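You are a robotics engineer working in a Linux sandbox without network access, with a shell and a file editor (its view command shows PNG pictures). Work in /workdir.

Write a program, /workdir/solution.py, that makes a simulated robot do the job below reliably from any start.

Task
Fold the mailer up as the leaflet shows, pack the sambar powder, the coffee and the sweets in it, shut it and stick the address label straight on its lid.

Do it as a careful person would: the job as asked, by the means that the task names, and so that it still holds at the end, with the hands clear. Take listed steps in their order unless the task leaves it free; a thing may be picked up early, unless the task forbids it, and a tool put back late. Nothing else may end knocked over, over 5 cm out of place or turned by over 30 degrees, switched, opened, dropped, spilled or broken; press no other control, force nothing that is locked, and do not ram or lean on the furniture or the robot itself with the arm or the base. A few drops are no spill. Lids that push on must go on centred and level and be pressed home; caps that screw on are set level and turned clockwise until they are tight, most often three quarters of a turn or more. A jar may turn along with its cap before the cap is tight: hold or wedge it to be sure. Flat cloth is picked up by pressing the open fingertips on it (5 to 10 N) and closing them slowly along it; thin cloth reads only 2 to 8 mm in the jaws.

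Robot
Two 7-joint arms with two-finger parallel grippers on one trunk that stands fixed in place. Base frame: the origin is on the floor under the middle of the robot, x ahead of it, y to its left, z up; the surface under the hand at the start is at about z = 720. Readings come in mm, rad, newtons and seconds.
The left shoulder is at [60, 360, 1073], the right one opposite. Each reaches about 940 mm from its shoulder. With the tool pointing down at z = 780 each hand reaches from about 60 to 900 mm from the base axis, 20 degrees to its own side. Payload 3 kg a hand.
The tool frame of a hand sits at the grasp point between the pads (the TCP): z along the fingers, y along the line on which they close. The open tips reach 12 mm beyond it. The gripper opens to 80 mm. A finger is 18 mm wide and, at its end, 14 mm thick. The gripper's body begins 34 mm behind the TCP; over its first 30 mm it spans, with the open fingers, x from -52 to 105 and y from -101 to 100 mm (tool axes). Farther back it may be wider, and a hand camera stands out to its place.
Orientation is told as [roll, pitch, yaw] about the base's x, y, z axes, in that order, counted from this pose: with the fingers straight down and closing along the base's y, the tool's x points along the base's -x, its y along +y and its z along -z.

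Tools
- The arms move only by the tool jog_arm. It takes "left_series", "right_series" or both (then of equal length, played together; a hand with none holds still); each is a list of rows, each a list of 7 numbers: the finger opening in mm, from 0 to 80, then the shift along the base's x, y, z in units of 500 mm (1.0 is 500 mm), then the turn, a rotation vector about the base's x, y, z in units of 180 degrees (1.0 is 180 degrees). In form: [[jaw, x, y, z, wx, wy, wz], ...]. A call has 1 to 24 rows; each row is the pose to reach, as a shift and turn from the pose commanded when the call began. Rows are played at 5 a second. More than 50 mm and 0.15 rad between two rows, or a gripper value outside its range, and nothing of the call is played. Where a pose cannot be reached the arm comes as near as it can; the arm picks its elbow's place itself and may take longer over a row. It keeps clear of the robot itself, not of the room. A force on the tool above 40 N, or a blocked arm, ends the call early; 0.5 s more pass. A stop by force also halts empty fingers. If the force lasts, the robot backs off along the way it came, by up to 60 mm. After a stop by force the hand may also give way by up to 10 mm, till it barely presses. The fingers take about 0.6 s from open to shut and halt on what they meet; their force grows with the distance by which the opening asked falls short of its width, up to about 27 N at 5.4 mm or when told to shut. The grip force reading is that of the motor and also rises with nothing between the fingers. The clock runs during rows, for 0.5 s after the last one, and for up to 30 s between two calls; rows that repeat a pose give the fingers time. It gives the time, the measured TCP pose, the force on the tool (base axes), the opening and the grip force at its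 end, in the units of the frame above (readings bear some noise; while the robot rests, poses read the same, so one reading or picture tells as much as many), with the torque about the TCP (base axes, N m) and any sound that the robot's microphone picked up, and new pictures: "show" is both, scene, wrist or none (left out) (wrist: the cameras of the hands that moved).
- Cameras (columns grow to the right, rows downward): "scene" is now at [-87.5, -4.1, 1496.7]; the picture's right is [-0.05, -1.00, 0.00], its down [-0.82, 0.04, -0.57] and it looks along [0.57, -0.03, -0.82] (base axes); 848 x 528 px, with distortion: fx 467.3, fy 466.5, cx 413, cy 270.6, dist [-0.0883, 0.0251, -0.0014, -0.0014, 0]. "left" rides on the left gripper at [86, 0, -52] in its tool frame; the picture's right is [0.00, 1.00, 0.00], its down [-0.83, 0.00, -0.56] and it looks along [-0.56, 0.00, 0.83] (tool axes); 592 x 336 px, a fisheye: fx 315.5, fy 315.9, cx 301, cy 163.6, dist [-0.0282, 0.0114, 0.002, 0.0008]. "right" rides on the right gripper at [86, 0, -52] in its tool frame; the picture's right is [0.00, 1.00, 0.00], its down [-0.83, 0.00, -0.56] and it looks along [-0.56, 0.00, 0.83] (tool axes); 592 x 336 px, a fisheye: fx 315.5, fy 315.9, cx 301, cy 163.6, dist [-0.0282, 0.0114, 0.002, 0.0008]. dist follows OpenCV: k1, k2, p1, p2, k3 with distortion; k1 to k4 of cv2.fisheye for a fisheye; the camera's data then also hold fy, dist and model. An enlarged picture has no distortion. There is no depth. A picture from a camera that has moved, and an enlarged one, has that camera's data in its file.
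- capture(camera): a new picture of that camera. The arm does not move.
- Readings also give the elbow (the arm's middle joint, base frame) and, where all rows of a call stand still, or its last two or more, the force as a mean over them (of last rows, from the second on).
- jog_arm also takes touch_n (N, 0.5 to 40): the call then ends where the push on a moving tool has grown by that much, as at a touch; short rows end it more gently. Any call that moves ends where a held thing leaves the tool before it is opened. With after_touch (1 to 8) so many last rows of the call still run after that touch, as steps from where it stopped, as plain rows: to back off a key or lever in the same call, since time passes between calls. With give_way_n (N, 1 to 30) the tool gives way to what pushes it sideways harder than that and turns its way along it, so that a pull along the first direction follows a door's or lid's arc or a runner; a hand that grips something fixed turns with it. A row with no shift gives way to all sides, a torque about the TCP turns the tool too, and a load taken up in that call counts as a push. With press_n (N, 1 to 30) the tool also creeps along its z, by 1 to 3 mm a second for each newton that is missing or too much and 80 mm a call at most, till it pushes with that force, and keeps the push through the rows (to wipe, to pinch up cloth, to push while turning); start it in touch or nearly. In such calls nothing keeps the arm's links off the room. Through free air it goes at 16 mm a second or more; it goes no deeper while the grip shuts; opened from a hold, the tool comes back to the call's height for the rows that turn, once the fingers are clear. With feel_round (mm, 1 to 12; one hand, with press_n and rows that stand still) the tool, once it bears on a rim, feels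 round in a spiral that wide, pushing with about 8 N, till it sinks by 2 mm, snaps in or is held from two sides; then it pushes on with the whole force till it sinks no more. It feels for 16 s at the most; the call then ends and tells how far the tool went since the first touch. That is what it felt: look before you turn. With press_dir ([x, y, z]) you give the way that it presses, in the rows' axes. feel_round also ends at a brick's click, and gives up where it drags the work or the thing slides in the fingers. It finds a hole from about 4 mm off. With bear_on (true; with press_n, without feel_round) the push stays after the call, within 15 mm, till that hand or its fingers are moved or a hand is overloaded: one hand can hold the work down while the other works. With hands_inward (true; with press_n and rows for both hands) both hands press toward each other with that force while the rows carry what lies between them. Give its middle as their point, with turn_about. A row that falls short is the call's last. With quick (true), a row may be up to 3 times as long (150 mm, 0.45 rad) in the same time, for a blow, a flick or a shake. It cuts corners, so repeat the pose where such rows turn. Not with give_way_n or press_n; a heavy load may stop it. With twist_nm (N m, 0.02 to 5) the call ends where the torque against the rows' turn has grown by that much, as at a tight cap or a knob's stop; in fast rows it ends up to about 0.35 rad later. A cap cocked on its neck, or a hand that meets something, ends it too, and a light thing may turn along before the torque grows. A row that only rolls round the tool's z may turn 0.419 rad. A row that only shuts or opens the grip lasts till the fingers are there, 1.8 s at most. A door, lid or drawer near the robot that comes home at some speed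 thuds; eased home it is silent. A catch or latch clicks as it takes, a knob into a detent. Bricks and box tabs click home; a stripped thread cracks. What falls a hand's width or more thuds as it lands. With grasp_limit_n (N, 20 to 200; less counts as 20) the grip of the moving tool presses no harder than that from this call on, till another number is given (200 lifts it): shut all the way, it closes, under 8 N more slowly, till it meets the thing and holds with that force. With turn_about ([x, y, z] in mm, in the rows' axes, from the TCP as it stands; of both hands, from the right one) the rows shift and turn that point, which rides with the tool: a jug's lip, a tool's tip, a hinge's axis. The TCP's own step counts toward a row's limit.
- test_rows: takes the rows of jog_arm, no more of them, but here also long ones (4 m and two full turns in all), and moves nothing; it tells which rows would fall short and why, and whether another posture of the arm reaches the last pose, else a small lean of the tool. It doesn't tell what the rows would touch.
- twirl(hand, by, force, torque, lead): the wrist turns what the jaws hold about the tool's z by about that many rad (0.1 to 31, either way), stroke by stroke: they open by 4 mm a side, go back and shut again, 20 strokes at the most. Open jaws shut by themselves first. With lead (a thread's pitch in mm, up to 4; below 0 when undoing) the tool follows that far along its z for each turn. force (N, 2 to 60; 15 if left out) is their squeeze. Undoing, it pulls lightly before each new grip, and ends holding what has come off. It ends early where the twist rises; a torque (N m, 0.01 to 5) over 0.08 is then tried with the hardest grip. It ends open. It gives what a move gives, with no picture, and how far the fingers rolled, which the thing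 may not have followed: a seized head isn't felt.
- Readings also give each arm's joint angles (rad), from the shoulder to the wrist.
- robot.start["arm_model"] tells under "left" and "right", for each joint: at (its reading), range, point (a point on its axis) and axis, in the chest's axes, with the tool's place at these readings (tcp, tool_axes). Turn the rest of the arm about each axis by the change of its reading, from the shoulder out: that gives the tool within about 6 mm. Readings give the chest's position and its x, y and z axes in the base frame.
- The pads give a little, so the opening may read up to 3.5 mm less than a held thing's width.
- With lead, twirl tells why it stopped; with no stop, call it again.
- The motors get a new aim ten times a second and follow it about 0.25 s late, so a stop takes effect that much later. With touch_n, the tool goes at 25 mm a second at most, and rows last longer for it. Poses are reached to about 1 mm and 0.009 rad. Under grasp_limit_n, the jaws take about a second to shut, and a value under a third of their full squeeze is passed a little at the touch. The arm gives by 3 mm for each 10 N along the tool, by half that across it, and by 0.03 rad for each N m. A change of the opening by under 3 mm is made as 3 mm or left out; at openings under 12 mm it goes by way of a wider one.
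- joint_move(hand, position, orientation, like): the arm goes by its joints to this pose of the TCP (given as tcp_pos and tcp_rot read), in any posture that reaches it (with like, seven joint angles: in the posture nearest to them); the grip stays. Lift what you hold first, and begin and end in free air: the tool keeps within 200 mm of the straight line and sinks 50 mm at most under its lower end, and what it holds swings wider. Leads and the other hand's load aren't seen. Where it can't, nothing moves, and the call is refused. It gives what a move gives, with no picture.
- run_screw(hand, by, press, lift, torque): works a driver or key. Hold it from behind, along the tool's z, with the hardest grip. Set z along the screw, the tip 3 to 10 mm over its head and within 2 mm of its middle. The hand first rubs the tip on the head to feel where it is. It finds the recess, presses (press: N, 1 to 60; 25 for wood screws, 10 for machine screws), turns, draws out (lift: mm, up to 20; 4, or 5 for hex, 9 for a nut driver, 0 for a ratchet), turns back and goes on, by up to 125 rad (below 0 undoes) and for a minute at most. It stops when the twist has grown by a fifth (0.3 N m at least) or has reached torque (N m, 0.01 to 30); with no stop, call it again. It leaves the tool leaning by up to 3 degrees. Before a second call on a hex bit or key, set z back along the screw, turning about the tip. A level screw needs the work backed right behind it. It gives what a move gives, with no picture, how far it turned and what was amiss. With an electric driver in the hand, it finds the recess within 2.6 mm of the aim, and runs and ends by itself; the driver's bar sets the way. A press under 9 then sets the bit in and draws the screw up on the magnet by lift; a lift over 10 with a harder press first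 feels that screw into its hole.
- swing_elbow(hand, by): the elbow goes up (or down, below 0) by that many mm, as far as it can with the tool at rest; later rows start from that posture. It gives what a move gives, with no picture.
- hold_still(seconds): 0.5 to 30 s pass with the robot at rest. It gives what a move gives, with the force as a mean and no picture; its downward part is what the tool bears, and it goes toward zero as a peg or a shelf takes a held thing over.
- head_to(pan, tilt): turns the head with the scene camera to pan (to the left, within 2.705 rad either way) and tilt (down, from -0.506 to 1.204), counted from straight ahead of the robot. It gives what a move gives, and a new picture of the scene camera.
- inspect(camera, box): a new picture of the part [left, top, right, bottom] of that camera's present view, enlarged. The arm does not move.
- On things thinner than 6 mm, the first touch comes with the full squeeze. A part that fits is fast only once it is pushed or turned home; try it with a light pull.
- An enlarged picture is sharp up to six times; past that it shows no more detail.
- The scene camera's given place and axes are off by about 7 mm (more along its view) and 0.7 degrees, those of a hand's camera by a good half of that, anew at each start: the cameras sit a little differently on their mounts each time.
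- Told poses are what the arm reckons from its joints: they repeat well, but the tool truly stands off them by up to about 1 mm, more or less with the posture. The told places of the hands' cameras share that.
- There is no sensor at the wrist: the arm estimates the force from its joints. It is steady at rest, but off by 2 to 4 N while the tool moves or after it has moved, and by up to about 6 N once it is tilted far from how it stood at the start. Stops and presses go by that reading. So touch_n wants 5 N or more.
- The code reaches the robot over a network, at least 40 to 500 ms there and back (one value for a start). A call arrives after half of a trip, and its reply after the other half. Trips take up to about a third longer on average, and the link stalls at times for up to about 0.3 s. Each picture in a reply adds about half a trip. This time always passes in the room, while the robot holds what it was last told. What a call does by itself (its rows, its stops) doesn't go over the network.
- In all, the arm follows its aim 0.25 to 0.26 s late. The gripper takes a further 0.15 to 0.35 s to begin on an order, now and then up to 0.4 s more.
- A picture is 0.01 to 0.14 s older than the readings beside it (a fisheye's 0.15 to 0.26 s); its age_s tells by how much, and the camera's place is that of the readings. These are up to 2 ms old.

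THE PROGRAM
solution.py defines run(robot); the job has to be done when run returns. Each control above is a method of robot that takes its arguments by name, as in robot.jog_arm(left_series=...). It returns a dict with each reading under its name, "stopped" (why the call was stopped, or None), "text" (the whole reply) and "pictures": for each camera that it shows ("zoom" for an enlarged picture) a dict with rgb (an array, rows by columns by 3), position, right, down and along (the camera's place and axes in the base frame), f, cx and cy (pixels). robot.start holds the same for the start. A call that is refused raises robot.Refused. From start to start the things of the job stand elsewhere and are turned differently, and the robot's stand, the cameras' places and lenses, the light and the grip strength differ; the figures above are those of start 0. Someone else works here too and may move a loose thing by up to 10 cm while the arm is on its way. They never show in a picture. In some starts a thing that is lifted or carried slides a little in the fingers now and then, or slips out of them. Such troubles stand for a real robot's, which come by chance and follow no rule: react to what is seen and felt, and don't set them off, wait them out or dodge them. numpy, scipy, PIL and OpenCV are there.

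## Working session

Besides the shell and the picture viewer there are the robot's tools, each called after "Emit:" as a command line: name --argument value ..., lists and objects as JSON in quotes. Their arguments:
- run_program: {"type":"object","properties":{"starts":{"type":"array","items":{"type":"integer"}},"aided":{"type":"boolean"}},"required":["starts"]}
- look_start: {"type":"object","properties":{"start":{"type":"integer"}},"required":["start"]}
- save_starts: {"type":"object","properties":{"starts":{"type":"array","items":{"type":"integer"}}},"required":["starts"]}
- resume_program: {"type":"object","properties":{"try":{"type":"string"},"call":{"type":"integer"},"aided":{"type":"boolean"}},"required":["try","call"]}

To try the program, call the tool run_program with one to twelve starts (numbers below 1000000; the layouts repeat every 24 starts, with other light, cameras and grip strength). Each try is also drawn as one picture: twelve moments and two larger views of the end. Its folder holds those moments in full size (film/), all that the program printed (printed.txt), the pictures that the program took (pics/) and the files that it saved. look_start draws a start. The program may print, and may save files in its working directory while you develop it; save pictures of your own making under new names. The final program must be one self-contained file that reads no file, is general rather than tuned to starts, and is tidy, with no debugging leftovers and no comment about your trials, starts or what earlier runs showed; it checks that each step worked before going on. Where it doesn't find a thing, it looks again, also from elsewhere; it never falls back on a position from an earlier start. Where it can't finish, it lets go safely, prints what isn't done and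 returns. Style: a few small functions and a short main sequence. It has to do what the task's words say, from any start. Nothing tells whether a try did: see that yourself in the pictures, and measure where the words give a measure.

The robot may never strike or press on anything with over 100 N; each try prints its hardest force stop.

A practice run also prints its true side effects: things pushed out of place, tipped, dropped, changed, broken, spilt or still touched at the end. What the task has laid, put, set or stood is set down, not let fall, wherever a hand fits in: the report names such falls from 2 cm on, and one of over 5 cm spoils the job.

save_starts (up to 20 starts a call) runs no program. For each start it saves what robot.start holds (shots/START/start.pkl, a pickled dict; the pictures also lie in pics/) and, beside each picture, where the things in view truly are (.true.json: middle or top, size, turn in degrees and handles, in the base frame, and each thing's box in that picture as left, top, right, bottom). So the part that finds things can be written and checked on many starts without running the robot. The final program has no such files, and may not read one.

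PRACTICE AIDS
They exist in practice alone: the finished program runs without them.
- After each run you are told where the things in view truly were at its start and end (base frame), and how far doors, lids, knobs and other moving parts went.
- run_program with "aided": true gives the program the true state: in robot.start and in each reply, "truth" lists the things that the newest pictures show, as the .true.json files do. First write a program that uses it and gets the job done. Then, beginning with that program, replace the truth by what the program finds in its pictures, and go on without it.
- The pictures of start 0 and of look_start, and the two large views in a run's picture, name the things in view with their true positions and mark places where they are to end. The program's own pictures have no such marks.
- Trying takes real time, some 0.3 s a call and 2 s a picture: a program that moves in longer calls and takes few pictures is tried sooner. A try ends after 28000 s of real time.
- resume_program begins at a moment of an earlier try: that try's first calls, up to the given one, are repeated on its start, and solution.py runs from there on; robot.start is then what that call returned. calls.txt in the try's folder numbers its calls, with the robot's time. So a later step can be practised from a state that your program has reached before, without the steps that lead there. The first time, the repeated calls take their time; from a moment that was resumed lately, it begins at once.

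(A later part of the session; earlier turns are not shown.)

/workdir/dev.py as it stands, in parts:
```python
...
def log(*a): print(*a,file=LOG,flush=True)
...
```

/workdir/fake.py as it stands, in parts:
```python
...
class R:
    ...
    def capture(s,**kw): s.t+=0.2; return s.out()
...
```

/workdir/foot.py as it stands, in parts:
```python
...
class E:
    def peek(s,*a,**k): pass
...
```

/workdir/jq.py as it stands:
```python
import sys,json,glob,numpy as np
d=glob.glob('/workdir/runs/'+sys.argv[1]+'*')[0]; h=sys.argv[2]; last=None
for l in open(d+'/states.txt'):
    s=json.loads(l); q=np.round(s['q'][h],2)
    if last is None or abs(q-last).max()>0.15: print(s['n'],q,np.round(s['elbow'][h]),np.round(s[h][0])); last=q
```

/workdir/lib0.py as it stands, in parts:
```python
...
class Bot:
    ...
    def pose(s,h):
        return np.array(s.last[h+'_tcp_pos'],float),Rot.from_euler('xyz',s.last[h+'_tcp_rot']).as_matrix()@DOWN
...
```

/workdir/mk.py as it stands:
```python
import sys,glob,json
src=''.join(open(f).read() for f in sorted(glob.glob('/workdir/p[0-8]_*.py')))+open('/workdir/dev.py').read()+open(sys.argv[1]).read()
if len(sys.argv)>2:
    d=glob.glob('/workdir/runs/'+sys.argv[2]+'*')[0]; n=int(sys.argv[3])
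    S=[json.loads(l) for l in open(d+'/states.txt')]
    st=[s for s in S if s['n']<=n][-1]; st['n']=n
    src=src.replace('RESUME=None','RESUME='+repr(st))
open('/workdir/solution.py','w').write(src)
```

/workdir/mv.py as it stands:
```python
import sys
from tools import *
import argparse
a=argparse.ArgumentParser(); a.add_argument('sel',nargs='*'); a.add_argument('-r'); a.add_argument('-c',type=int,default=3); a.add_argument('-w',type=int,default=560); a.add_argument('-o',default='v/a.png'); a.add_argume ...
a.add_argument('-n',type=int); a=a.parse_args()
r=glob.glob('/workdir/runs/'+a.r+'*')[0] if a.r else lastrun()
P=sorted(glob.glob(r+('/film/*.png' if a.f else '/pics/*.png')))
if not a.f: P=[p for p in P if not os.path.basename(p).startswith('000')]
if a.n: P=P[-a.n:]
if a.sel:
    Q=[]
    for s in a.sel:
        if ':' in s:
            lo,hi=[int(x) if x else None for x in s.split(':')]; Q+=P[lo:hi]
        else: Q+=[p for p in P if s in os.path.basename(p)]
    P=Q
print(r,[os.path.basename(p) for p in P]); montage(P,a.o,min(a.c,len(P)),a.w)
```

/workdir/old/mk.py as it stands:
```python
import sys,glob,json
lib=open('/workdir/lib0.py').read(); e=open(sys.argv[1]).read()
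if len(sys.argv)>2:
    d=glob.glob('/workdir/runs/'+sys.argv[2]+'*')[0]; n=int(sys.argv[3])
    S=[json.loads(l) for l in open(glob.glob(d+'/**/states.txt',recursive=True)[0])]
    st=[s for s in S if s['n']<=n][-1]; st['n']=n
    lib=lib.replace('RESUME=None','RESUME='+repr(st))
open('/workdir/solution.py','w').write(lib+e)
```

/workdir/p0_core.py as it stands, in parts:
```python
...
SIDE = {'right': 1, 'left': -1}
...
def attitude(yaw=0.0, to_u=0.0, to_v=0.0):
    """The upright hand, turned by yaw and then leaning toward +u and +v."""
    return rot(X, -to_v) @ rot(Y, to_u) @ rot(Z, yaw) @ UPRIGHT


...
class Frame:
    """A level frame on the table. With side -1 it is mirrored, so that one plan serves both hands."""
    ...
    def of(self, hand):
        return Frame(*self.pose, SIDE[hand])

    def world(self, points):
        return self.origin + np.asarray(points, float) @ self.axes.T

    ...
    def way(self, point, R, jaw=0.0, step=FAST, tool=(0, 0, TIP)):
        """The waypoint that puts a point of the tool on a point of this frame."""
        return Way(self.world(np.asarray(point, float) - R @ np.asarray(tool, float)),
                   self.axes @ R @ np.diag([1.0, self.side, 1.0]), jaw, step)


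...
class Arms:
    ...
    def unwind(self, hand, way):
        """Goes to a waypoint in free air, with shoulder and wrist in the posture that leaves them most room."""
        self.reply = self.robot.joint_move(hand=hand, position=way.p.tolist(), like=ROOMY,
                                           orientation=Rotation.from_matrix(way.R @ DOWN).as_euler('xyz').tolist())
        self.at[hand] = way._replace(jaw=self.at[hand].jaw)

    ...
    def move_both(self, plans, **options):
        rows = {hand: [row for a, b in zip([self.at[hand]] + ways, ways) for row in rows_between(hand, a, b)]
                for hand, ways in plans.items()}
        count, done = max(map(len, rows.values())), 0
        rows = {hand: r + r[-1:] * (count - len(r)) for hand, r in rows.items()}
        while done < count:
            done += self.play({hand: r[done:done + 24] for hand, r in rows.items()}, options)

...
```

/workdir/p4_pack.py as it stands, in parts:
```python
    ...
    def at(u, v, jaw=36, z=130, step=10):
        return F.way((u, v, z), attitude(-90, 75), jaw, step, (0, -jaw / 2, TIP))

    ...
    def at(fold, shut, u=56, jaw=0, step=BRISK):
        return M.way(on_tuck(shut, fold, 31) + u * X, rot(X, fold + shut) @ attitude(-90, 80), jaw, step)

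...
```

View /workdir/v/b.png

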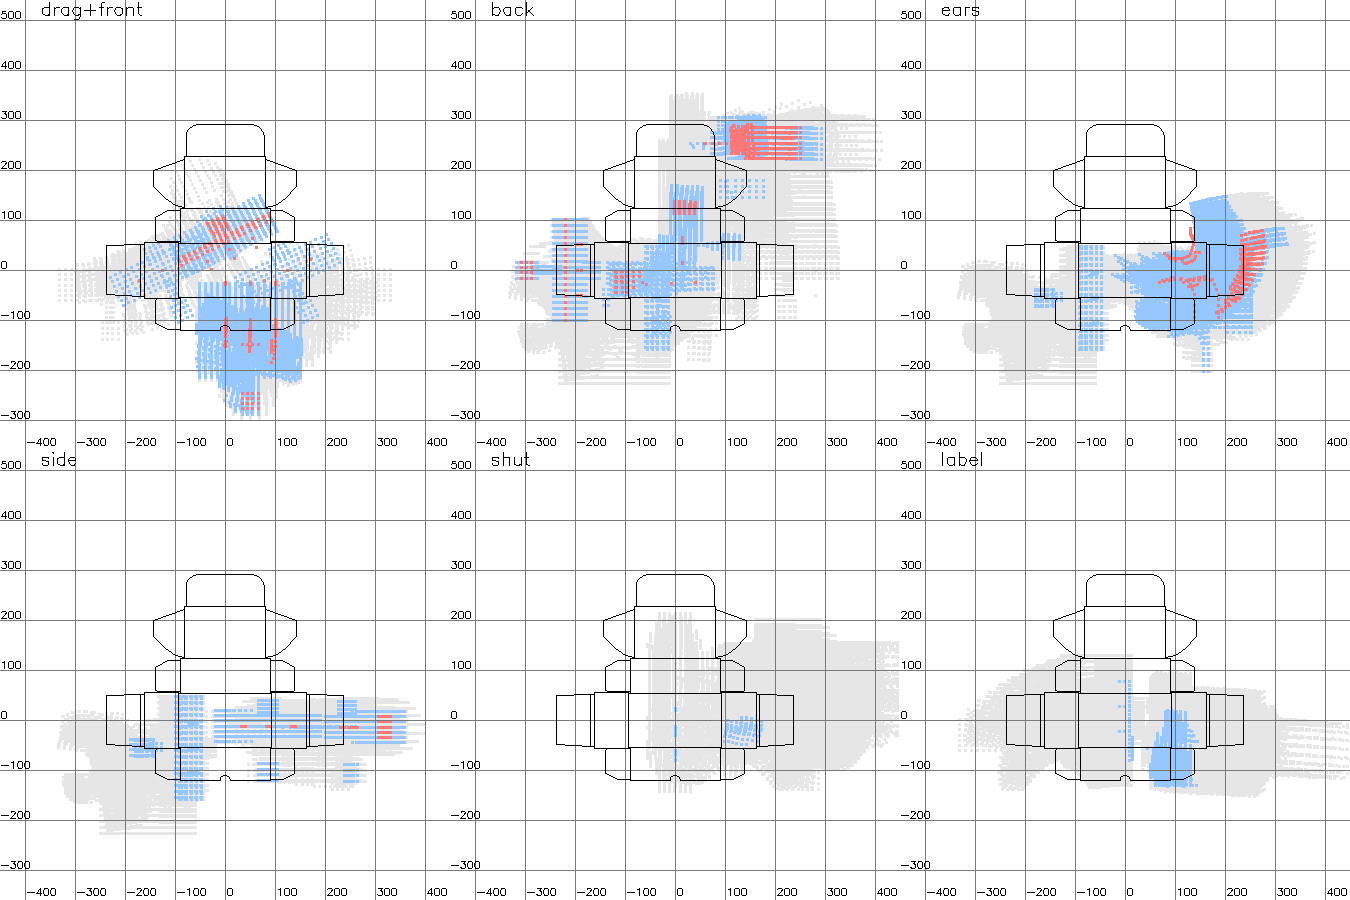

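```bash
cd /workdir && sed -i 's/>0.15: print/>float(sys.argv[3] if len(sys.argv)>3 else 0.15): print/' jq.py; for h in right left; do for r in 047 050 057 058; do echo $h $r; python3 jq.py $r $h 0.7; done; done; grep -l unwind runs/05*/*.py; grep -h -A12 "^def main" runs/05[0178]*/solution.py
```

```text
right 047
18 [ 0.7   0.36  0.14  2.67 -0.18  0.13  1.57] [ 197. -230. 1339.] [305. -51. 759.]
23 [ 1.63  0.7  -0.88  2.57 -0.5  -0.2   1.58] [ 109. -113. 1281.] [433. -68. 769.]
26 [ 1.48 -0.52 -1.3   2.74 -0.8   0.73  1.  ] [ 127. -505. 1358.] [ 419. -248.  902.]
33 [ 2.26 -1.04 -1.97  1.88 -0.62  0.73  0.56] [ 302. -536. 1205.] [ 698. -209.  899.]
52 [ 1.48 -0.77 -1.19  2.49 -0.79  1.14  0.91] [ 117. -564. 1321.] [ 479. -271. 1009.]
right 050
30 [ 1.48 -0.52 -1.3   2.74 -0.8   0.73  1.  ] [ 126. -505. 1358.] [ 419. -248.  902.]
32 [-1.7   1.2   1.92  2.59 -1.08  1.44  1.02] [  99. -653. 1213.] [ 445. -321.  992.]
36 [-1.01  1.44  1.43  1.87 -1.12  1.    0.8 ] [ 296. -584. 1105.] [ 689. -208.  899.]
38 [-0.67  1.49  1.12  1.66 -0.42  0.46  0.2 ] [ 355. -499. 1061.] [724. -91. 791.]
44 [-1.01  1.13  1.42  2.21 -0.56  0.76 -0.65] [ 284. -563. 1196.] [545. -88. 948.]
71 [-1.8   0.86  1.98  2.63 -0.88  1.14 -0.65] [  84. -590. 1303.] [ 442. -298.  982.]
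75 [-1.15  1.42  1.05  2.46 -2.23  0.53  0.97] [ 256. -621. 1079.] [ 457. -127.  773.]
76 [-0.85  1.5   1.25  2.4  -2.2   1.17  1.83] [ 328. -546. 1069.] [481. -62. 775.]
83 [-1.49  1.21  1.68  2.7  -1.31  1.29  1.31] [ 165. -645. 1192.] [ 412. -245.  902.]
right 057
127 [-0.83  1.33  1.24  2.34 -1.63  1.17  1.61] [ 330. -538. 1122.] [ 448. -104.  760.]
right 058
149 [-1.47  1.26  1.68  2.69 -1.34  1.34  1.33] [ 171. -649. 1176.] [ 413. -243.  902.]
153 [-0.9   1.4   1.21  2.45 -1.78  0.95  0.12] [ 317. -560. 1096.] [410. -69. 768.]
203 [-1.69  0.97  1.68  2.67 -1.19  1.09  0.93] [ 111. -624. 1258.] [ 440. -318.  902.]
left 047
18 [0.26 0.93 0.4  1.66 0.18 1.   0.78] [ 340.  252. 1201.] [501. -42. 731.]
27 [-0.   -0.01  0.35  2.59  0.01  0.56  0.22] [ 133.  332. 1390.] [475. 209. 902.]
31 [ 0.34  0.52  0.35  2.32 -0.49  0.38 -0.56] [ 261.  259. 1310.] [425.  13. 770.]
33 [ 1.15  0.52 -0.46  2.37 -1.28  0.    0.39] [ 184.  172. 1309.] [408.  14. 765.]
37 [ 0.35  0.51  0.35  2.32 -0.49  0.37 -0.56] [ 259.  257. 1310.] [425.  13. 768.]
40 [-0.16  0.61  0.46  2.44 -0.01  0.11 -1.44] [ 304.  362. 1290.] [496. 166. 728.]
left 050
30 [-0.   -0.01  0.35  2.59  0.01  0.56  0.22] [ 134.  332. 1390.] [475. 209. 902.]
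33 [-1.66  0.55  1.88  2.44 -0.63  0.98  0.55] [ 126.  509. 1356.] [507. 275. 992.]
34 [-0.37  0.89  0.98  2.27 -1.25  0.66 -0.14] [ 341.  395. 1236.] [425.  14. 770.]
41 [-0.2   0.89  0.78  2.17 -0.76  0.42  1.02] [ 348.  358. 1226.] [451.  -9. 745.]
48 [-0.83  1.03  0.95  2.32 -1.33  0.53 -0.54] [ 309.  534. 1194.] [496. 166. 741.]
left 057
127 [-0.56  0.94  0.98  2.37 -1.36  0.48 -0.2 ] [ 336.  451. 1222.] [423.  44. 768.]
left 058
149 [-0.56  0.94  0.98  2.37 -1.36  0.49 -0.2 ] [ 336.  450. 1222.] [423.  44. 768.]
152 [-1.32  0.38  1.6   2.58 -0.63  0.67  0.67] [ 168.  450. 1368.] [469. 214. 902.]
163 [-0.67  1.17  0.9   2.25 -1.35  0.17 -0.3 ] [ 344.  503. 1149.] [486.  50. 762.]
164 [-0.46  1.4   1.22  2.11 -2.1   1.03  1.86] [ 378.  432. 1097.] [496. -56. 773.]
172 [-1.08  1.15  1.6   2.48 -1.29  1.26  1.36] [ 267.  576. 1204.] [441. 141. 902.]
runs/050_start5/solution.py
runs/051_start5/solution.py
runs/052_start5/solution.py
runs/053_start5/solution.py
runs/054_start5/solution.py
runs/055_start5/solution.py
runs/056_start5/solution.py
runs/057_start5/solution.py
runs/058_start5/solution.py
runs/059_start5/solution.py
def main(arms,eyes,M):
    for h in SIDE: arms.unwind(h,hover(M.of(h),300,0,260))
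    raise_back(arms,eyes,M); M=eyes.mailer(M,'raised')
    crease_back(arms,eyes,M); M=eyes.mailer(M,'BACK')
    fold_ears(arms,eyes,M,'right',78); M=eyes.mailer(M,'EARS')
--
def main(arms,eyes,M):
    trace(arms,eyes,M,3,60,0,70,['left'])
    fold_back_ear(arms,eyes,M,'right')
    fold_front_ear(arms,eyes,M,'right',78); M=eyes.mailer(M,'EARS')
--
def main(arms,eyes,M):
    F=M; hand='right'
    def at(z,lean,jaw,u=90,step=3): return F.way((u,-12,z+9),attitude(0,lean),jaw,step,(0,0,TIP-9))
    def pk(tag): eyes.peek(M,tag,u=60,half=70,cams=['left'])
    for z in (26,24,22,20):
        arms.move(hand,[at(z,0,0,step=1)]); pk(f'z{z}')
        if arms.force(hand)[2]>26: break
    arms.move(hand,[at(z,-2,0),at(z,-4,0),at(z,-6,0)]); pk('lean')
    arms.move(hand,[at(z,-6,13)]*3+[at(z,0,13)]); pk('13')
    arms.move(hand, arms.jaws(hand, 40, 40) + [at(34,0,40), at(110, 0, 40,step=25), hover(F)]); pk('off')
--
def main(arms,eyes,M):
    let_go(arms,M,'left')
    hold_front(arms,M,'right'); M=eyes.mailer(M,'held')
    goal=Frame(M.pose[0],M.pose[1]-70,-90)
    arms.move('right',[arms.raised('right',3,CREEP)]); arms.move('right',carried(arms.at['right'],M,goal)); arms.move('right',[arms.raised('right',-4,CREEP)])
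    M=eyes.mailer(goal,'moved')
    fold_back_ear(arms,eyes,M,'left'); M=eyes.mailer(M,'BE')
    fold_front_ear(arms,eyes,M,'left'); M=eyes.mailer(M,'EARS')
    raise_side(arms,eyes,M,'left'); M=eyes.mailer(M,'RAISED')
    roll_side(arms,eyes,M,'left'); M=eyes.mailer(M,'ROLLED')
    let_go(arms,M,'right'); M=eyes.mailer(M,'BOX')
```

```bash
cd /workdir && cat > m3.py <<'E'
def main(arms,eyes,M):
    r=arms.robot
    home=Frame(470,M.pose[1]*0.6,-90)
    arms.move_both({h:[home.of(h).way((280,0,260),attitude(40),80)] for h in SIDE})
    arms.unwind('right',arms.at['right'])
    log(arms.reply['t'],arms.reply['left_elbow'],arms.reply['right_elbow'],arms.reply['left_joint angles'],arms.reply['right_joint angles'])
    for c in('scene','left','right'): r.capture(camera=c)
    eyes.peek(M,'zoom',v=60,half=110)
    N=Frame(*M.world((0,50,0))[:2],-90)
    for p,R in(((190,-40,170),attitude(80)),((150,-10,130),attitude(-10)),((130,40,120),attitude(115))):
        arms.move_both({h:[N.of(h).way(p,R,80)]*3 for h in SIDE})
        for c in SIDE: r.capture(camera=c)
        log(arms.reply['t'],arms.reply['left_elbow'],arms.reply['right_elbow'])
E
python3 mk.py m3.py && python3 fake.py 2>&1 | tail -2
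```

```text
13.0 [42.0, 356.0, 1399.0] [222.1, -326.1, 1353.9]
```

Emit:
run_program --starts '[0,2,3,9]' --aided true

```text
start 0: the program ran to its end; ended at 22 s after 15 calls; force stops 0; side effects: none; picture: runs/068_start0/film.png
truly, at the start (base frame, mm): mailer middle [494.0, -84.0, 721.0], turned -129.0 degrees; sambar powder middle [461.0, 183.0, 738.0], turned 35.0 degrees; mailer inside top [497.0, -86.0, 723.0], turned -129.0 degrees; coffee middle [407.0, 249.0, 738.0], turned 39.0 degrees; sweets middle [354.0, 315.0, 738.0], turned 43.0 degrees; address label middle [454.0, -413.0, 795.0], turned -104.0 degrees; mailer lid middle [630.0, -194.0, 721.0], turned to -0.0 degrees (shut 90.0, open 0.0); mailer tuck flap middle [694.0, -247.0, 721.0], turned to -0.0 degrees (shut 90.0, open 0.0); parcel goods board middle [407.0, 249.0, 724.0], turned 39.0 degrees; mailer left lid wing middle [697.0, -111.0, 721.0], turned to 0.0 degrees (shut 90.0, open 0.0); mailer left inner wall middle [622.0, 74.0, 721.0], turned to 0.0 degrees (shut 90.0, open 0.0); mailer right lid wing middle [562.0, -278.0, 721.0], turned to 0.0 degrees (shut 90.0, open 0.0); mailer left front ear middle [498.0, 60.0, 721.0], turned to -0.0 degrees (shut 90.0, open 0.0); mailer back wall middle [562.0, -140.0, 721.0], turned to -0.0 degrees (shut 90.0, open 0.0); mailer left wall top middle [598.0, 45.0, 721.0], turned to 0.0 degrees (shut 90.0, open 0.0); mailer left back ear middle [633.0, -50.0, 721.0], turned to 0.0 degrees (shut 90.0, open 0.0)
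truly, at the end (base frame, mm): mailer middle [494.0, -84.0, 721.0], turned -129.0 degrees; sambar powder middle [461.0, 183.0, 738.0], turned 35.0 degrees; mailer inside top [497.0, -86.0, 723.0], turned -129.0 degrees; coffee middle [407.0, 249.0, 738.0], turned 39.0 degrees; sweets middle [354.0, 315.0, 738.0], turned 43.0 degrees; address label middle [454.0, -413.0, 795.0], turned -104.0 degrees; mailer left outer wall middle [575.0, 16.0, 721.0], turned to -0.0 degrees (shut 90.0, open 0.0); mailer right lid wing middle [562.0, -278.0, 721.0], turned to 0.0 degrees (shut 90.0, open 0.0); mailer left wall top middle [598.0, 45.0, 721.0], turned to 0.0 degrees (shut 90.0, open 0.0); mailer lid middle [630.0, -194.0, 721.0], turned to -0.0 degrees (shut 90.0, open 0.0); mailer left inner wall middle [622.0, 74.0, 721.0], turned to 0.0 degrees (shut 90.0, open 0.0); mailer right back ear middle [489.0, -227.0, 721.0], turned to 0.0 degrees (shut 90.0, open 0.0); mailer left front ear middle [498.0, 60.0, 721.0], turned to -0.0 degrees (shut 90.0, open 0.0); mailer left back ear middle [633.0, -50.0, 721.0], turned to 0.0 degrees (shut 90.0, open 0.0); mailer back wall middle [562.0, -140.0, 721.0], turned to -0.0 degrees (shut 90.0, open 0.0); mailer tuck flap middle [694.0, -247.0, 721.0], turned to -0.0 degrees (shut 90.0, open 0.0)
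truly, parts that move: mailer lid turns from 90 (shut) to 0 (open) degrees: -0 at the start, -0 to -0 on the way, -0 at the end; mailer tuck flap turns from 90 (shut) to 0 (open) degrees: -0 at the start, -0 to -0 on the way, -0 at the end; mailer left lid wing turns from 90 (shut) to 0 (open) degrees: 0 at the start, 0 to 0 on the way, 0 at the end; mailer left inner wall turns from 90 (shut) to 0 (open) degrees: 0 at the start, 0 to 0 on the way, 0 at the end; mailer right lid wing turns from 90 (shut) to 0 (open) degrees: 0 at the start, 0 to 0 on the way, 0 at the end; mailer left front ear turns from 90 (shut) to 0 (open) degrees: -0 at the start, -0 to -0 on the way, -0 at the end; mailer back wall turns from 90 (shut) to 0 (open) degrees: -0 at the start, -0 to -0 on the way, -0 at the end; mailer left wall top turns from 90 (shut) to 0 (open) degrees: 0 at the start, 0 to 0 on the way, 0 at the end

start 2: the program ran to its end; ended at 16 s after 15 calls; force stops 0; side effects: none; picture: runs/068_start2/film.png
truly, at the start (base frame, mm): mailer middle [481.0, 63.0, 721.0], turned -83.0 degrees; sambar powder middle [364.0, 361.0, 738.0], turned 4.0 degrees; mailer inside top [485.0, 63.0, 723.0], turned -83.0 degrees; coffee middle [353.0, 446.0, 738.0], turned 8.0 degrees; sweets middle [342.0, 530.0, 738.0], turned 12.0 degrees; address label middle [490.0, -301.0, 795.0], turned -78.0 degrees; mailer back wall middle [569.0, 73.0, 721.0], turned to -0.0 degrees (shut 90.0, open 0.0); mailer right back ear middle [581.0, -40.0, 721.0], turned to 0.0 degrees (shut 90.0, open 0.0); mailer right outer wall middle [496.0, -64.0, 721.0], turned to -0.0 degrees (shut 90.0, open 0.0); mailer lid middle [655.0, 83.0, 721.0], turned to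 -0.0 degrees (shut 90.0, open 0.0); mailer right lid wing middle [667.0, -24.0, 721.0], turned to 0.0 degrees (shut 90.0, open 0.0); parcel goods board middle [353.0, 446.0, 724.0], turned 8.0 degrees; mailer right wall top middle [500.0, -102.0, 721.0], turned to 0.0 degrees (shut 90.0, open 0.0); mailer left back ear middle [554.0, 186.0, 721.0], turned to 0.0 degrees (shut 90.0, open 0.0); mailer front wall middle [393.0, 53.0, 721.0], turned to 0.0 degrees (shut 90.0, open 0.0); mailer right front ear middle [408.0, -60.0, 721.0], turned to -0.0 degrees (shut 90.0, open 0.0)
truly, at the end (base frame, mm): mailer middle [481.0, 63.0, 721.0], turned -83.0 degrees; sambar powder middle [364.0, 361.0, 738.0], turned 4.0 degrees; mailer inside top [485.0, 63.0, 723.0], turned -83.0 degrees; coffee middle [353.0, 446.0, 738.0], turned 8.0 degrees; sweets middle [342.0, 530.0, 738.0], turned 12.0 degrees; address label middle [490.0, -301.0, 795.0], turned -78.0 degrees; mailer left back ear middle [554.0, 186.0, 721.0], turned to 0.0 degrees (shut 90.0, open 0.0); mailer right back ear middle [581.0, -40.0, 721.0], turned to 0.0 degrees (shut 90.0, open 0.0); mailer left lid wing middle [643.0, 190.0, 721.0], turned to 0.0 degrees (shut 90.0, open 0.0); mailer right outer wall middle [496.0, -64.0, 721.0], turned to -0.0 degrees (shut 90.0, open 0.0); mailer right wall top middle [500.0, -102.0, 721.0], turned to 0.0 degrees (shut 90.0, open 0.0); mailer right inner wall middle [504.0, -139.0, 721.0], turned to 0.0 degrees (shut 90.0, open 0.0); mailer right lid wing middle [667.0, -24.0, 721.0], turned to 0.0 degrees (shut 90.0, open 0.0); mailer left outer wall middle [466.0, 190.0, 721.0], turned to -0.0 degrees (shut 90.0, open 0.0); mailer left wall top middle [462.0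, 227.0, 721.0], turned to 0.0 degrees (shut 90.0, open 0.0); mailer back wall middle [569.0, 73.0, 721.0], turned to -0.0 degrees (shut 90.0, open 0.0)
truly, parts that move: mailer back wall turns from 90 (shut) to 0 (open) degrees: -0 at the start, -0 to -0 on the way, -0 at the end; mailer right back ear turns from 90 (shut) to 0 (open) degrees: 0 at the start, 0 to 0 on the way, 0 at the end; mailer right outer wall turns from 90 (shut) to 0 (open) degrees: -0 at the start, -0 to -0 on the way, -0 at the end; mailer lid turns from 90 (shut) to 0 (open) degrees: -0 at the start, -0 to -0 on the way, -0 at the end; mailer right lid wing turns from 90 (shut) to 0 (open) degrees: 0 at the start, 0 to 0 on the way, 0 at the end; mailer right wall top turns from 90 (shut) to 0 (open) degrees: 0 at the start, 0 to 0 on the way, 0 at the end; mailer left back ear turns from 90 (shut) to 0 (open) degrees: 0 at the start, 0 to 0 on the way, 0 at the end; mailer front wall turns from 90 (shut) to 0 (open) degrees: 0 at the start, 0 to 0 on the way, 0 at the end

start 3: the program ran to its end; ended at 22 s after 15 calls; force stops 0; side effects: none; picture: runs/068_start3/film.png
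truly, at the start (base frame, mm): mailer middle [375.0, 193.0, 721.0], turned -90.0 degrees; sambar powder middle [432.0, 492.0, 738.0], turned -36.0 degrees; mailer inside top [379.0, 193.0, 723.0], turned -90.0 degrees; coffee middle [478.0, 563.0, 738.0], turned -32.0 degrees; sweets middle [524.0, 635.0, 738.0], turned -28.0 degrees; address label middle [338.0, -176.0, 795.0], turned -120.0 degrees; mailer right lid wing middle [551.0, 87.0, 721.0], turned to 0.0 degrees (shut 90.0, open 0.0); mailer right back ear middle [463.0, 80.0, 721.0], turned to 0.0 degrees (shut 90.0, open 0.0); mailer lid middle [550.0, 195.0, 721.0], turned to -0.0 degrees (shut 90.0, open 0.0); mailer back wall middle [463.0, 194.0, 721.0], turned to -0.0 degrees (shut 90.0, open 0.0); mailer tuck flap middle [633.0, 195.0, 721.0], turned to -0.0 degrees (shut 90.0, open 0.0); mailer right outer wall middle [376.0, 65.0, 721.0], turned to -0.0 degrees (shut 90.0, open 0.0); mailer right wall top middle [376.0, 27.0, 721.0], turned to 0.0 degrees (shut 90.0, open 0.0); mailer right inner wall middle [376.0, -10.0, 721.0], turned to 0.0 degrees (shut 90.0, open 0.0); mailer left lid wing middle [549.0, 302.0, 721.0], turned to 0.0 degrees (shut 90.0, open 0.0); mailer left back ear middle [461.0, 308.0, 721.0], turned to 0.0 degrees (shut 90.0, open 0.0)
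truly, at the end (base frame, mm): mailer middle [375.0, 193.0, 721.0], turned -90.0 degrees; sambar powder middle [432.0, 492.0, 738.0], turned -36.0 degrees; mailer inside top [379.0, 193.0, 723.0], turned -90.0 degrees; coffee middle [478.0, 563.0, 738.0], turned -32.0 degrees; sweets middle [524.0, 635.0, 738.0], turned -28.0 degrees; address label middle [338.0, -176.0, 795.0], turned -120.0 degrees; mailer left back ear middle [461.0, 308.0, 721.0], turned to 0.0 degrees (shut 90.0, open 0.0); mailer right back ear middle [463.0, 80.0, 721.0], turned to 0.0 degrees (shut 90.0, open 0.0); mailer left lid wing middle [549.0, 302.0, 721.0], turned to 0.0 degrees (shut 90.0, open 0.0); mailer right lid wing middle [551.0, 87.0, 721.0], turned to 0.0 degrees (shut 90.0, open 0.0); mailer right outer wall middle [376.0, 65.0, 721.0], turned to -0.0 degrees (shut 90.0, open 0.0); mailer left outer wall middle [374.0, 321.0, 721.0], turned to -0.0 degrees (shut 90.0, open 0.0); mailer right wall top middle [376.0, 27.0, 721.0], turned to 0.0 degrees (shut 90.0, open 0.0); mailer left wall top middle [373.0, 359.0, 721.0], turned to 0.0 degrees (shut 90.0, open 0.0); mailer right inner wall middle [376.0, -10.0, 721.0], turned to 0.0 degrees (shut 90.0, open 0.0); mailer left inner wall middle [373.0, 396.0, 721.0], turned to 0.0 degrees (shut 90.0, open 0.0)
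truly, parts that move: mailer right lid wing turns from 90 (shut) to 0 (open) degrees: 0 at the start, 0 to 0 on the way, 0 at the end; mailer right back ear turns from 90 (shut) to 0 (open) degrees: 0 at the start, 0 to 0 on the way, 0 at the end; mailer lid turns from 90 (shut) to 0 (open) degrees: -0 at the start, -0 to -0 on the way, -0 at the end; mailer back wall turns from 90 (shut) to 0 (open) degrees: -0 at the start, -0 to -0 on the way, -0 at the end; mailer tuck flap turns from 90 (shut) to 0 (open) degrees: -0 at the start, -0 to -0 on the way, -0 at the end; mailer right outer wall turns from 90 (shut) to 0 (open) degrees: -0 at the start, -0 to -0 on the way, -0 at the end; mailer right wall top turns from 90 (shut) to 0 (open) degrees: 0 at the start, 0 to 0 on the way, 0 at the end; mailer right inner wall turns from 90 (shut) to 0 (open) degrees: 0 at the start, 0 to 0 on the way, 0 at the end

start 9: the program ran to its end; ended at 22 s after 15 calls; force stops 0; side effects: none; picture: runs/068_start9/film.png
truly, at the start (base frame, mm): mailer middle [430.0, 29.0, 721.0], turned -124.0 degrees; sambar powder middle [374.0, 379.0, 738.0], turned -27.0 degrees; mailer inside top [433.0, 27.0, 723.0], turned -124.0 degrees; coffee middle [407.0, 458.0, 738.0], turned -23.0 degrees; sweets middle [439.0, 536.0, 738.0], turned -19.0 degrees; address label middle [410.0, -296.0, 795.0], turned -67.0 degrees; parcel goods board middle [407.0, 458.0, 724.0], turned -23.0 degrees; mailer left lid wing middle [635.0, 20.0, 721.0], turned to 0.0 degrees (shut 90.0, open 0.0); mailer tuck flap middle [644.0, -116.0, 721.0], turned to -0.0 degrees (shut 90.0, open 0.0); mailer lid middle [575.0, -69.0, 721.0], turned to -0.0 degrees (shut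 90.0, open 0.0); mailer left back ear middle [566.0, 74.0, 721.0], turned to 0.0 degrees (shut 90.0, open 0.0); mailer back wall middle [503.0, -21.0, 721.0], turned to -0.0 degrees (shut 90.0, open 0.0); mailer leaflet middle [913.0, 6.0, 853.0], turned -84.0 degrees; mailer right lid wing middle [515.0, -158.0, 721.0], turned to 0.0 degrees (shut 90.0, open 0.0); mailer right back ear middle [438.0, -114.0, 721.0], turned to 0.0 degrees (shut 90.0, open 0.0); mailer left outer wall middle [502.0, 135.0, 721.0], turned to -0.0 degrees (shut 90.0, open 0.0)
truly, at the end (base frame, mm): mailer middle [430.0, 29.0, 721.0], turned -124.0 degrees; sambar powder middle [374.0, 379.0, 738.0], turned -27.0 degrees; mailer inside top [433.0, 27.0, 723.0], turned -124.0 degrees; coffee middle [407.0, 458.0, 738.0], turned -23.0 degrees; sweets middle [439.0, 536.0, 738.0], turned -19.0 degrees; address label middle [410.0, -296.0, 795.0], turned -67.0 degrees; mailer left outer wall middle [502.0, 135.0, 721.0], turned to -0.0 degrees (shut 90.0, open 0.0); mailer right lid wing middle [515.0, -158.0, 721.0], turned to 0.0 degrees (shut 90.0, open 0.0); mailer left wall top middle [523.0, 166.0, 721.0], turned to 0.0 degrees (shut 90.0, open 0.0); mailer left inner wall middle [544.0, 197.0, 721.0], turned to 0.0 degrees (shut 90.0, open 0.0); mailer right back ear middle [438.0, -114.0, 721.0], turned to 0.0 degrees (shut 90.0, open 0.0); mailer left back ear middle [566.0, 74.0, 721.0], turned to 0.0 degrees (shut 90.0, open 0.0); mailer lid middle [575.0, -69.0, 721.0], turned to -0.0 degrees (shut 90.0, open 0.0); mailer left front ear middle [422.0, 172.0, 721.0], turned to -0.0 degrees (shut 90.0, open 0.0); mailer back wall middle [503.0, -21.0, 721.0], turned to -0.0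 degrees (shut 90.0, open 0.0); mailer tuck flap middle [644.0, -116.0, 721.0], turned to -0.0 degrees (shut 90.0, open 0.0)
truly, parts that move: mailer left lid wing turns from 90 (shut) to 0 (open) degrees: 0 at the start, 0 to 0 on the way, 0 at the end; mailer tuck flap turns from 90 (shut) to 0 (open) degrees: -0 at the start, -0 to -0 on the way, -0 at the end; mailer lid turns from 90 (shut) to 0 (open) degrees: -0 at the start, -0 to -0 on the way, -0 at the end; mailer left back ear turns from 90 (shut) to 0 (open) degrees: 0 at the start, 0 to 0 on the way, 0 at the end; mailer back wall turns from 90 (shut) to 0 (open) degrees: -0 at the start, -0 to -0 on the way, -0 at the end; mailer right lid wing turns from 90 (shut) to 0 (open) degrees: 0 at the start, 0 to 0 on the way, 0 at the end; mailer right back ear turns from 90 (shut) to 0 (open) degrees: 0 at the start, 0 to 0 on the way, 0 at the end; mailer left outer wall turns from 90 (shut) to 0 (open) degrees: -0 at the start, -0 to -0 on the way, -0 at the end
```

```bash
cd /workdir && ls runs | tail -4; for r in $(ls runs | tail -4 | cut -c1-3); do ./lg $r | cut -c1-200; done; python3 mv.py -w 400 -c 5
```

```text
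068_start0
068_start2
068_start3
068_start9
== 068_start0
7.6 [63.0, 352.2, 1399.0] [82.1, -584.0, 1308.8] [0.222, -0.239, 0.084, 2.555, 0.031, 0.829, -0.415] [-1.822, 0.826, 1.941, 2.55, -0.846, 1.145, 0.01]
[6] zoom t=8 |l F(-3 1 -0) g79.9 |r F(-2 1 2) g79.9 |  M(494 -84 721 -129)
11.5 [180.9, 294.9, 1369.0] [160.0, -589.1, 1284.0]
16.5 [216.9, 249.9, 1337.0] [217.1, -505.0, 1319.8]
21.5 [277.9, 278.2, 1302.0] [265.1, -558.2, 1232.0]
== 068_start2
6.3 [45.0, 348.1, 1399.1] [125.9, -539.0, 1337.9] [-0.033, -0.302, 0.14, 2.615, 0.054, 0.826, -0.639] [-1.632, 0.679, 1.946, 2.52, -0.738, 1.051, 0.133]
[6] zoom t=6 |l F(3 -4 0) g79.9 |r F(-1 1 -1) g79.9 |  M(481 63 721 -83)
8.7 [136.1, 340.9, 1390.0] [251.9, -468.0, 1314.0]
12.0 [194.0, 324.1, 1368.1] [274.1, -383.1, 1319.0]
16.2 [242.8, 347.1, 1343.0] [334.0, -428.1, 1237.0]
== 068_start3
6.7 [46.9, 343.0, 1399.3] [170.1, -501.8, 1346.1] [-0.241, -0.305, 0.155, 2.618, 0.065, 0.824, -0.836] [-1.367, 0.609, 1.859, 2.44, -0.7, 1.021, 0.265]
[6] zoom t=7 |l F(1 -0 0) g79.9 |r F(0 -1 0) g79.9 |  M(375 193 721 -90)
11.1 [31.9, 352.9, 1398.1] [263.1, -391.0, 1327.1]
15.6 [108.0, 343.0, 1396.0] [262.1, -310.9, 1325.0]
20.8 [158.0, 356.9, 1384.0] [336.1, -348.1, 1247.0]
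== 068_start9
6.9 [44.9, 338.9, 1398.9] [113.0, -546.0, 1335.9] [-0.087, -0.3, 0.243, 2.608, 0.099, 0.827, -0.62] [-1.696, 0.695, 1.962, 2.534, -0.745, 1.058, 0.093]
[6] zoom t=7 |l F(-1 0 2) g80.2 |r F(0 -0 -1) g80.2 |  M(430 29 721 -124)
10.9 [100.9, 328.1, 1395.1] [185.0, -519.9, 1328.9]
15.3 [173.0, 317.1, 1375.9] [212.9, -399.0, 1359.1]
20.4 [230.0, 340.9, 1350.9] [288.9, -480.1, 1272.0]
== 068_start0
7.6 [63.0, 352.2, 1399.0] [82.1, -584.0, 1308.8] [0.222, -0.239, 0.084, 2.555, 0.031, 0.829, -0.415] [-1.822, 0.826, 1.941, 2.55, -0.846, 1.145, 0.01]
[6] zoom t=8 |l F(-3 1 -0) g79.9 |r F(-2 1 2) g79.9 |  M(494 -84 721 -129)
11.5 [180.9, 294.9, 1369.0] [160.0, -589.1, 1284.0]
16.5 [216.9, 249.9, 1337.0] [217.1, -505.0, 1319.8]
21.5 [277.9, 278.2, 1302.0] [265.1, -558.2, 1232.0]
== 068_start2
6.3 [45.0, 348.1, 1399.1] [125.9, -539.0, 1337.9] [-0.033, -0.302, 0.14, 2.615, 0.054, 0.826, -0.639] [-1.632, 0.679, 1.946, 2.52, -0.738, 1.051, 0.133]
[6] zoom t=6 |l F(3 -4 0) g79.9 |r F(-1 1 -1) g79.9 |  M(481 63 721 -83)
8.7 [136.1, 340.9, 1390.0] [251.9, -468.0, 1314.0]
12.0 [194.0, 324.1, 1368.1] [274.1, -383.1, 1319.0]
16.2 [242.8, 347.1, 1343.0] [334.0, -428.1, 1237.0]
== 068_start3
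6.7 [46.9, 343.0, 1399.3] [170.1, -501.8, 1346.1] [-0.241, -0.305, 0.155, 2.618, 0.065, 0.824, -0.836] [-1.367, 0.609, 1.859, 2.44, -0.7, 1.021, 0.265]
[6] zoom t=7 |l F(1 -0 0) g79.9 |r F(0 -1 0) g79.9 |  M(375 193 721 -90)
11.1 [31.9, 352.9, 1398.1] [263.1, -391.0, 1327.1]
15.6 [108.0, 343.0, 1396.0] [262.1, -310.9, 1325.0]
20.8 [158.0, 356.9, 1384.0] [336.1, -348.1, 1247.0]
== 068_start9
6.9 [44.9, 338.9, 1398.9] [113.0, -546.0, 1335.9] [-0.087, -0.3, 0.243, 2.608, 0.099, 0.827, -0.62] [-1.696, 0.695, 1.962, 2.534, -0.745, 1.058, 0.093]
[6] zoom t=7 |l F(-1 0 2) g80.2 |r F(0 -0 -1) g80.2 |  M(430 29 721 -124)
10.9 [100.9, 328.1, 1395.1] [185.0, -519.9, 1328.9]
15.3 [173.0, 317.1, 1375.9] [212.9, -399.0, 1359.1]
20.4 [230.0, 340.9, 1350.9] [288.9, -480.1, 1272.0]
== 068_start0
7.6 [63.0, 352.2, 1399.0] [82.1, -584.0, 1308.8] [0.222, -0.239, 0.084, 2.555, 0.031, 0.829, -0.415] [-1.822, 0.826, 1.941, 2.55, -0.846, 1.145, 0.01]
[6] zoom t=8 |l F(-3 1 -0) g79.9 |r F(-2 1 2) g79.9 |  M(494 -84 721 -129)
11.5 [180.9, 294.9, 1369.0] [160.0, -589.1, 1284.0]
16.5 [216.9, 249.9, 1337.0] [217.1, -505.0, 1319.8]
21.5 [277.9, 278.2, 1302.0] [265.1, -558.2, 1232.0]
== 068_start2
6.3 [45.0, 348.1, 1399.1] [125.9, -539.0, 1337.9] [-0.033, -0.302, 0.14, 2.615, 0.054, 0.826, -0.639] [-1.632, 0.679, 1.946, 2.52, -0.738, 1.051, 0.133]
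[6] zoom t=6 |l F(3 -4 0) g79.9 |r F(-1 1 -1) g79.9 |  M(481 63 721 -83)
8.7 [136.1, 340.9, 1390.0] [251.9, -468.0, 1314.0]
12.0 [194.0, 324.1, 1368.1] [274.1, -383.1, 1319.0]
16.2 [242.8, 347.1, 1343.0] [334.0, -428.1, 1237.0]
== 068_start3
6.7 [46.9, 343.0, 1399.3] [170.1, -501.8, 1346.1] [-0.241, -0.305, 0.155, 2.618, 0.065, 0.824, -0.836] [-1.367, 0.609, 1.859, 2.44, -0.7, 1.021, 0.265]
[6] zoom t=7 |l F(1 -0 0) g79.9 |r F(0 -1 0) g79.9 |  M(375 193 721 -90)
11.1 [31.9, 352.9, 1398.1] [263.1, -391.0, 1327.1]
15.6 [108.0, 343.0, 1396.0] [262.1, -310.9, 1325.0]
20.8 [158.0, 356.9, 1384.0] [336.1, -348.1, 1247.0]
== 068_start9
6.9 [44.9, 338.9, 1398.9] [113.0, -546.0, 1335.9] [-0.087, -0.3, 0.243, 2.608, 0.099, 0.827, -0.62] [-1.696, 0.695, 1.962, 2.534, -0.745, 1.058, 0.093]
[6] zoom t=7 |l F(-1 0 2) g80.2 |r F(0 -0 -1) g80.2 |  M(430 29 721 -124)
10.9 [100.9, 328.1, 1395.1] [185.0, -519.9, 1328.9]
15.3 [173.0, 317.1, 1375.9] [212.9, -399.0, 1359.1]
20.4 [230.0, 340.9, 1350.9] [288.9, -480.1, 1272.0]
== 068_start0
7.6 [63.0, 352.2, 1399.0] [82.1, -584.0, 1308.8] [0.222, -0.239, 0.084, 2.555, 0.031, 0.829, -0.415] [-1.822, 0.826, 1.941, 2.55, -0.846, 1.145, 0.01]
[6] zoom t=8 |l F(-3 1 -0) g79.9 |r F(-2 1 2) g79.9 |  M(494 -84 721 -129)
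11.5 [180.9, 294.9, 1369.0] [160.0, -589.1, 1284.0]
16.5 [216.9, 249.9, 1337.0] [217.1, -505.0, 1319.8]
21.5 [277.9, 278.2, 1302.0] [265.1, -558.2, 1232.0]
== 068_start2
6.3 [45.0, 348.1, 1399.1] [125.9, -539.0, 1337.9] [-0.033, -0.302, 0.14, 2.615, 0.054, 0.826, -0.639] [-1.632, 0.679, 1.946, 2.52, -0.738, 1.051, 0.133]
[6] zoom t=6 |l F(3 -4 0) g79.9 |r F(-1 1 -1) g79.9 |  M(481 63 721 -83)
8.7 [136.1, 340.9, 1390.0] [251.9, -468.0, 1314.0]
12.0 [194.0, 324.1, 1368.1] [274.1, -383.1, 1319.0]
16.2 [242.8, 347.1, 1343.0] [334.0, -428.1, 1237.0]
== 068_start3
6.7 [46.9, 343.0, 1399.3] [170.1, -501.8, 1346.1] [-0.241, -0.305, 0.155, 2.618, 0.065, 0.824, -0.836] [-1.367, 0.609, 1.859, 2.44, -0.7, 1.021, 0.265]
[6] zoom t=7 |l F(1 -0 0) g79.9 |r F(0 -1 0) g79.9 |  M(375 193 721 -90)
11.1 [31.9, 352.9, 1398.1] [263.1, -391.0, 1327.1]
15.6 [108.0, 343.0, 1396.0] [262.1, -310.9, 1325.0]
20.8 [158.0, 356.9, 1384.0] [336.1, -348.1, 1247.0]
== 068_start9
6.9 [44.9, 338.9, 1398.9] [113.0, -546.0, 1335.9] [-0.087, -0.3, 0.243, 2.608, 0.099, 0.827, -0.62] [-1.696, 0.695, 1.962, 2.534, -0.745, 1.058, 0.093]
[6] zoom t=7 |l F(-1 0 2) g80.2 |r F(0 -0 -1) g80.2 |  M(430 29 721 -124)
10.9 [100.9, 328.1, 1395.1] [185.0, -519.9, 1328.9]
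15.3 [173.0, 317.1, 1375.9] [212.9, -399.0, 1359.1]
20.4 [230.0, 340.9, 1350.9] [288.9, -480.1, 1272.0]
/workdir/runs/068_start0 ['004_scene.png', '005_left.png', '006_right.png', '007_zoom.png', '009_right.png', '010_left.png', '013_right.png', '014_left.png', '017_right.png', '018_left.png']
```

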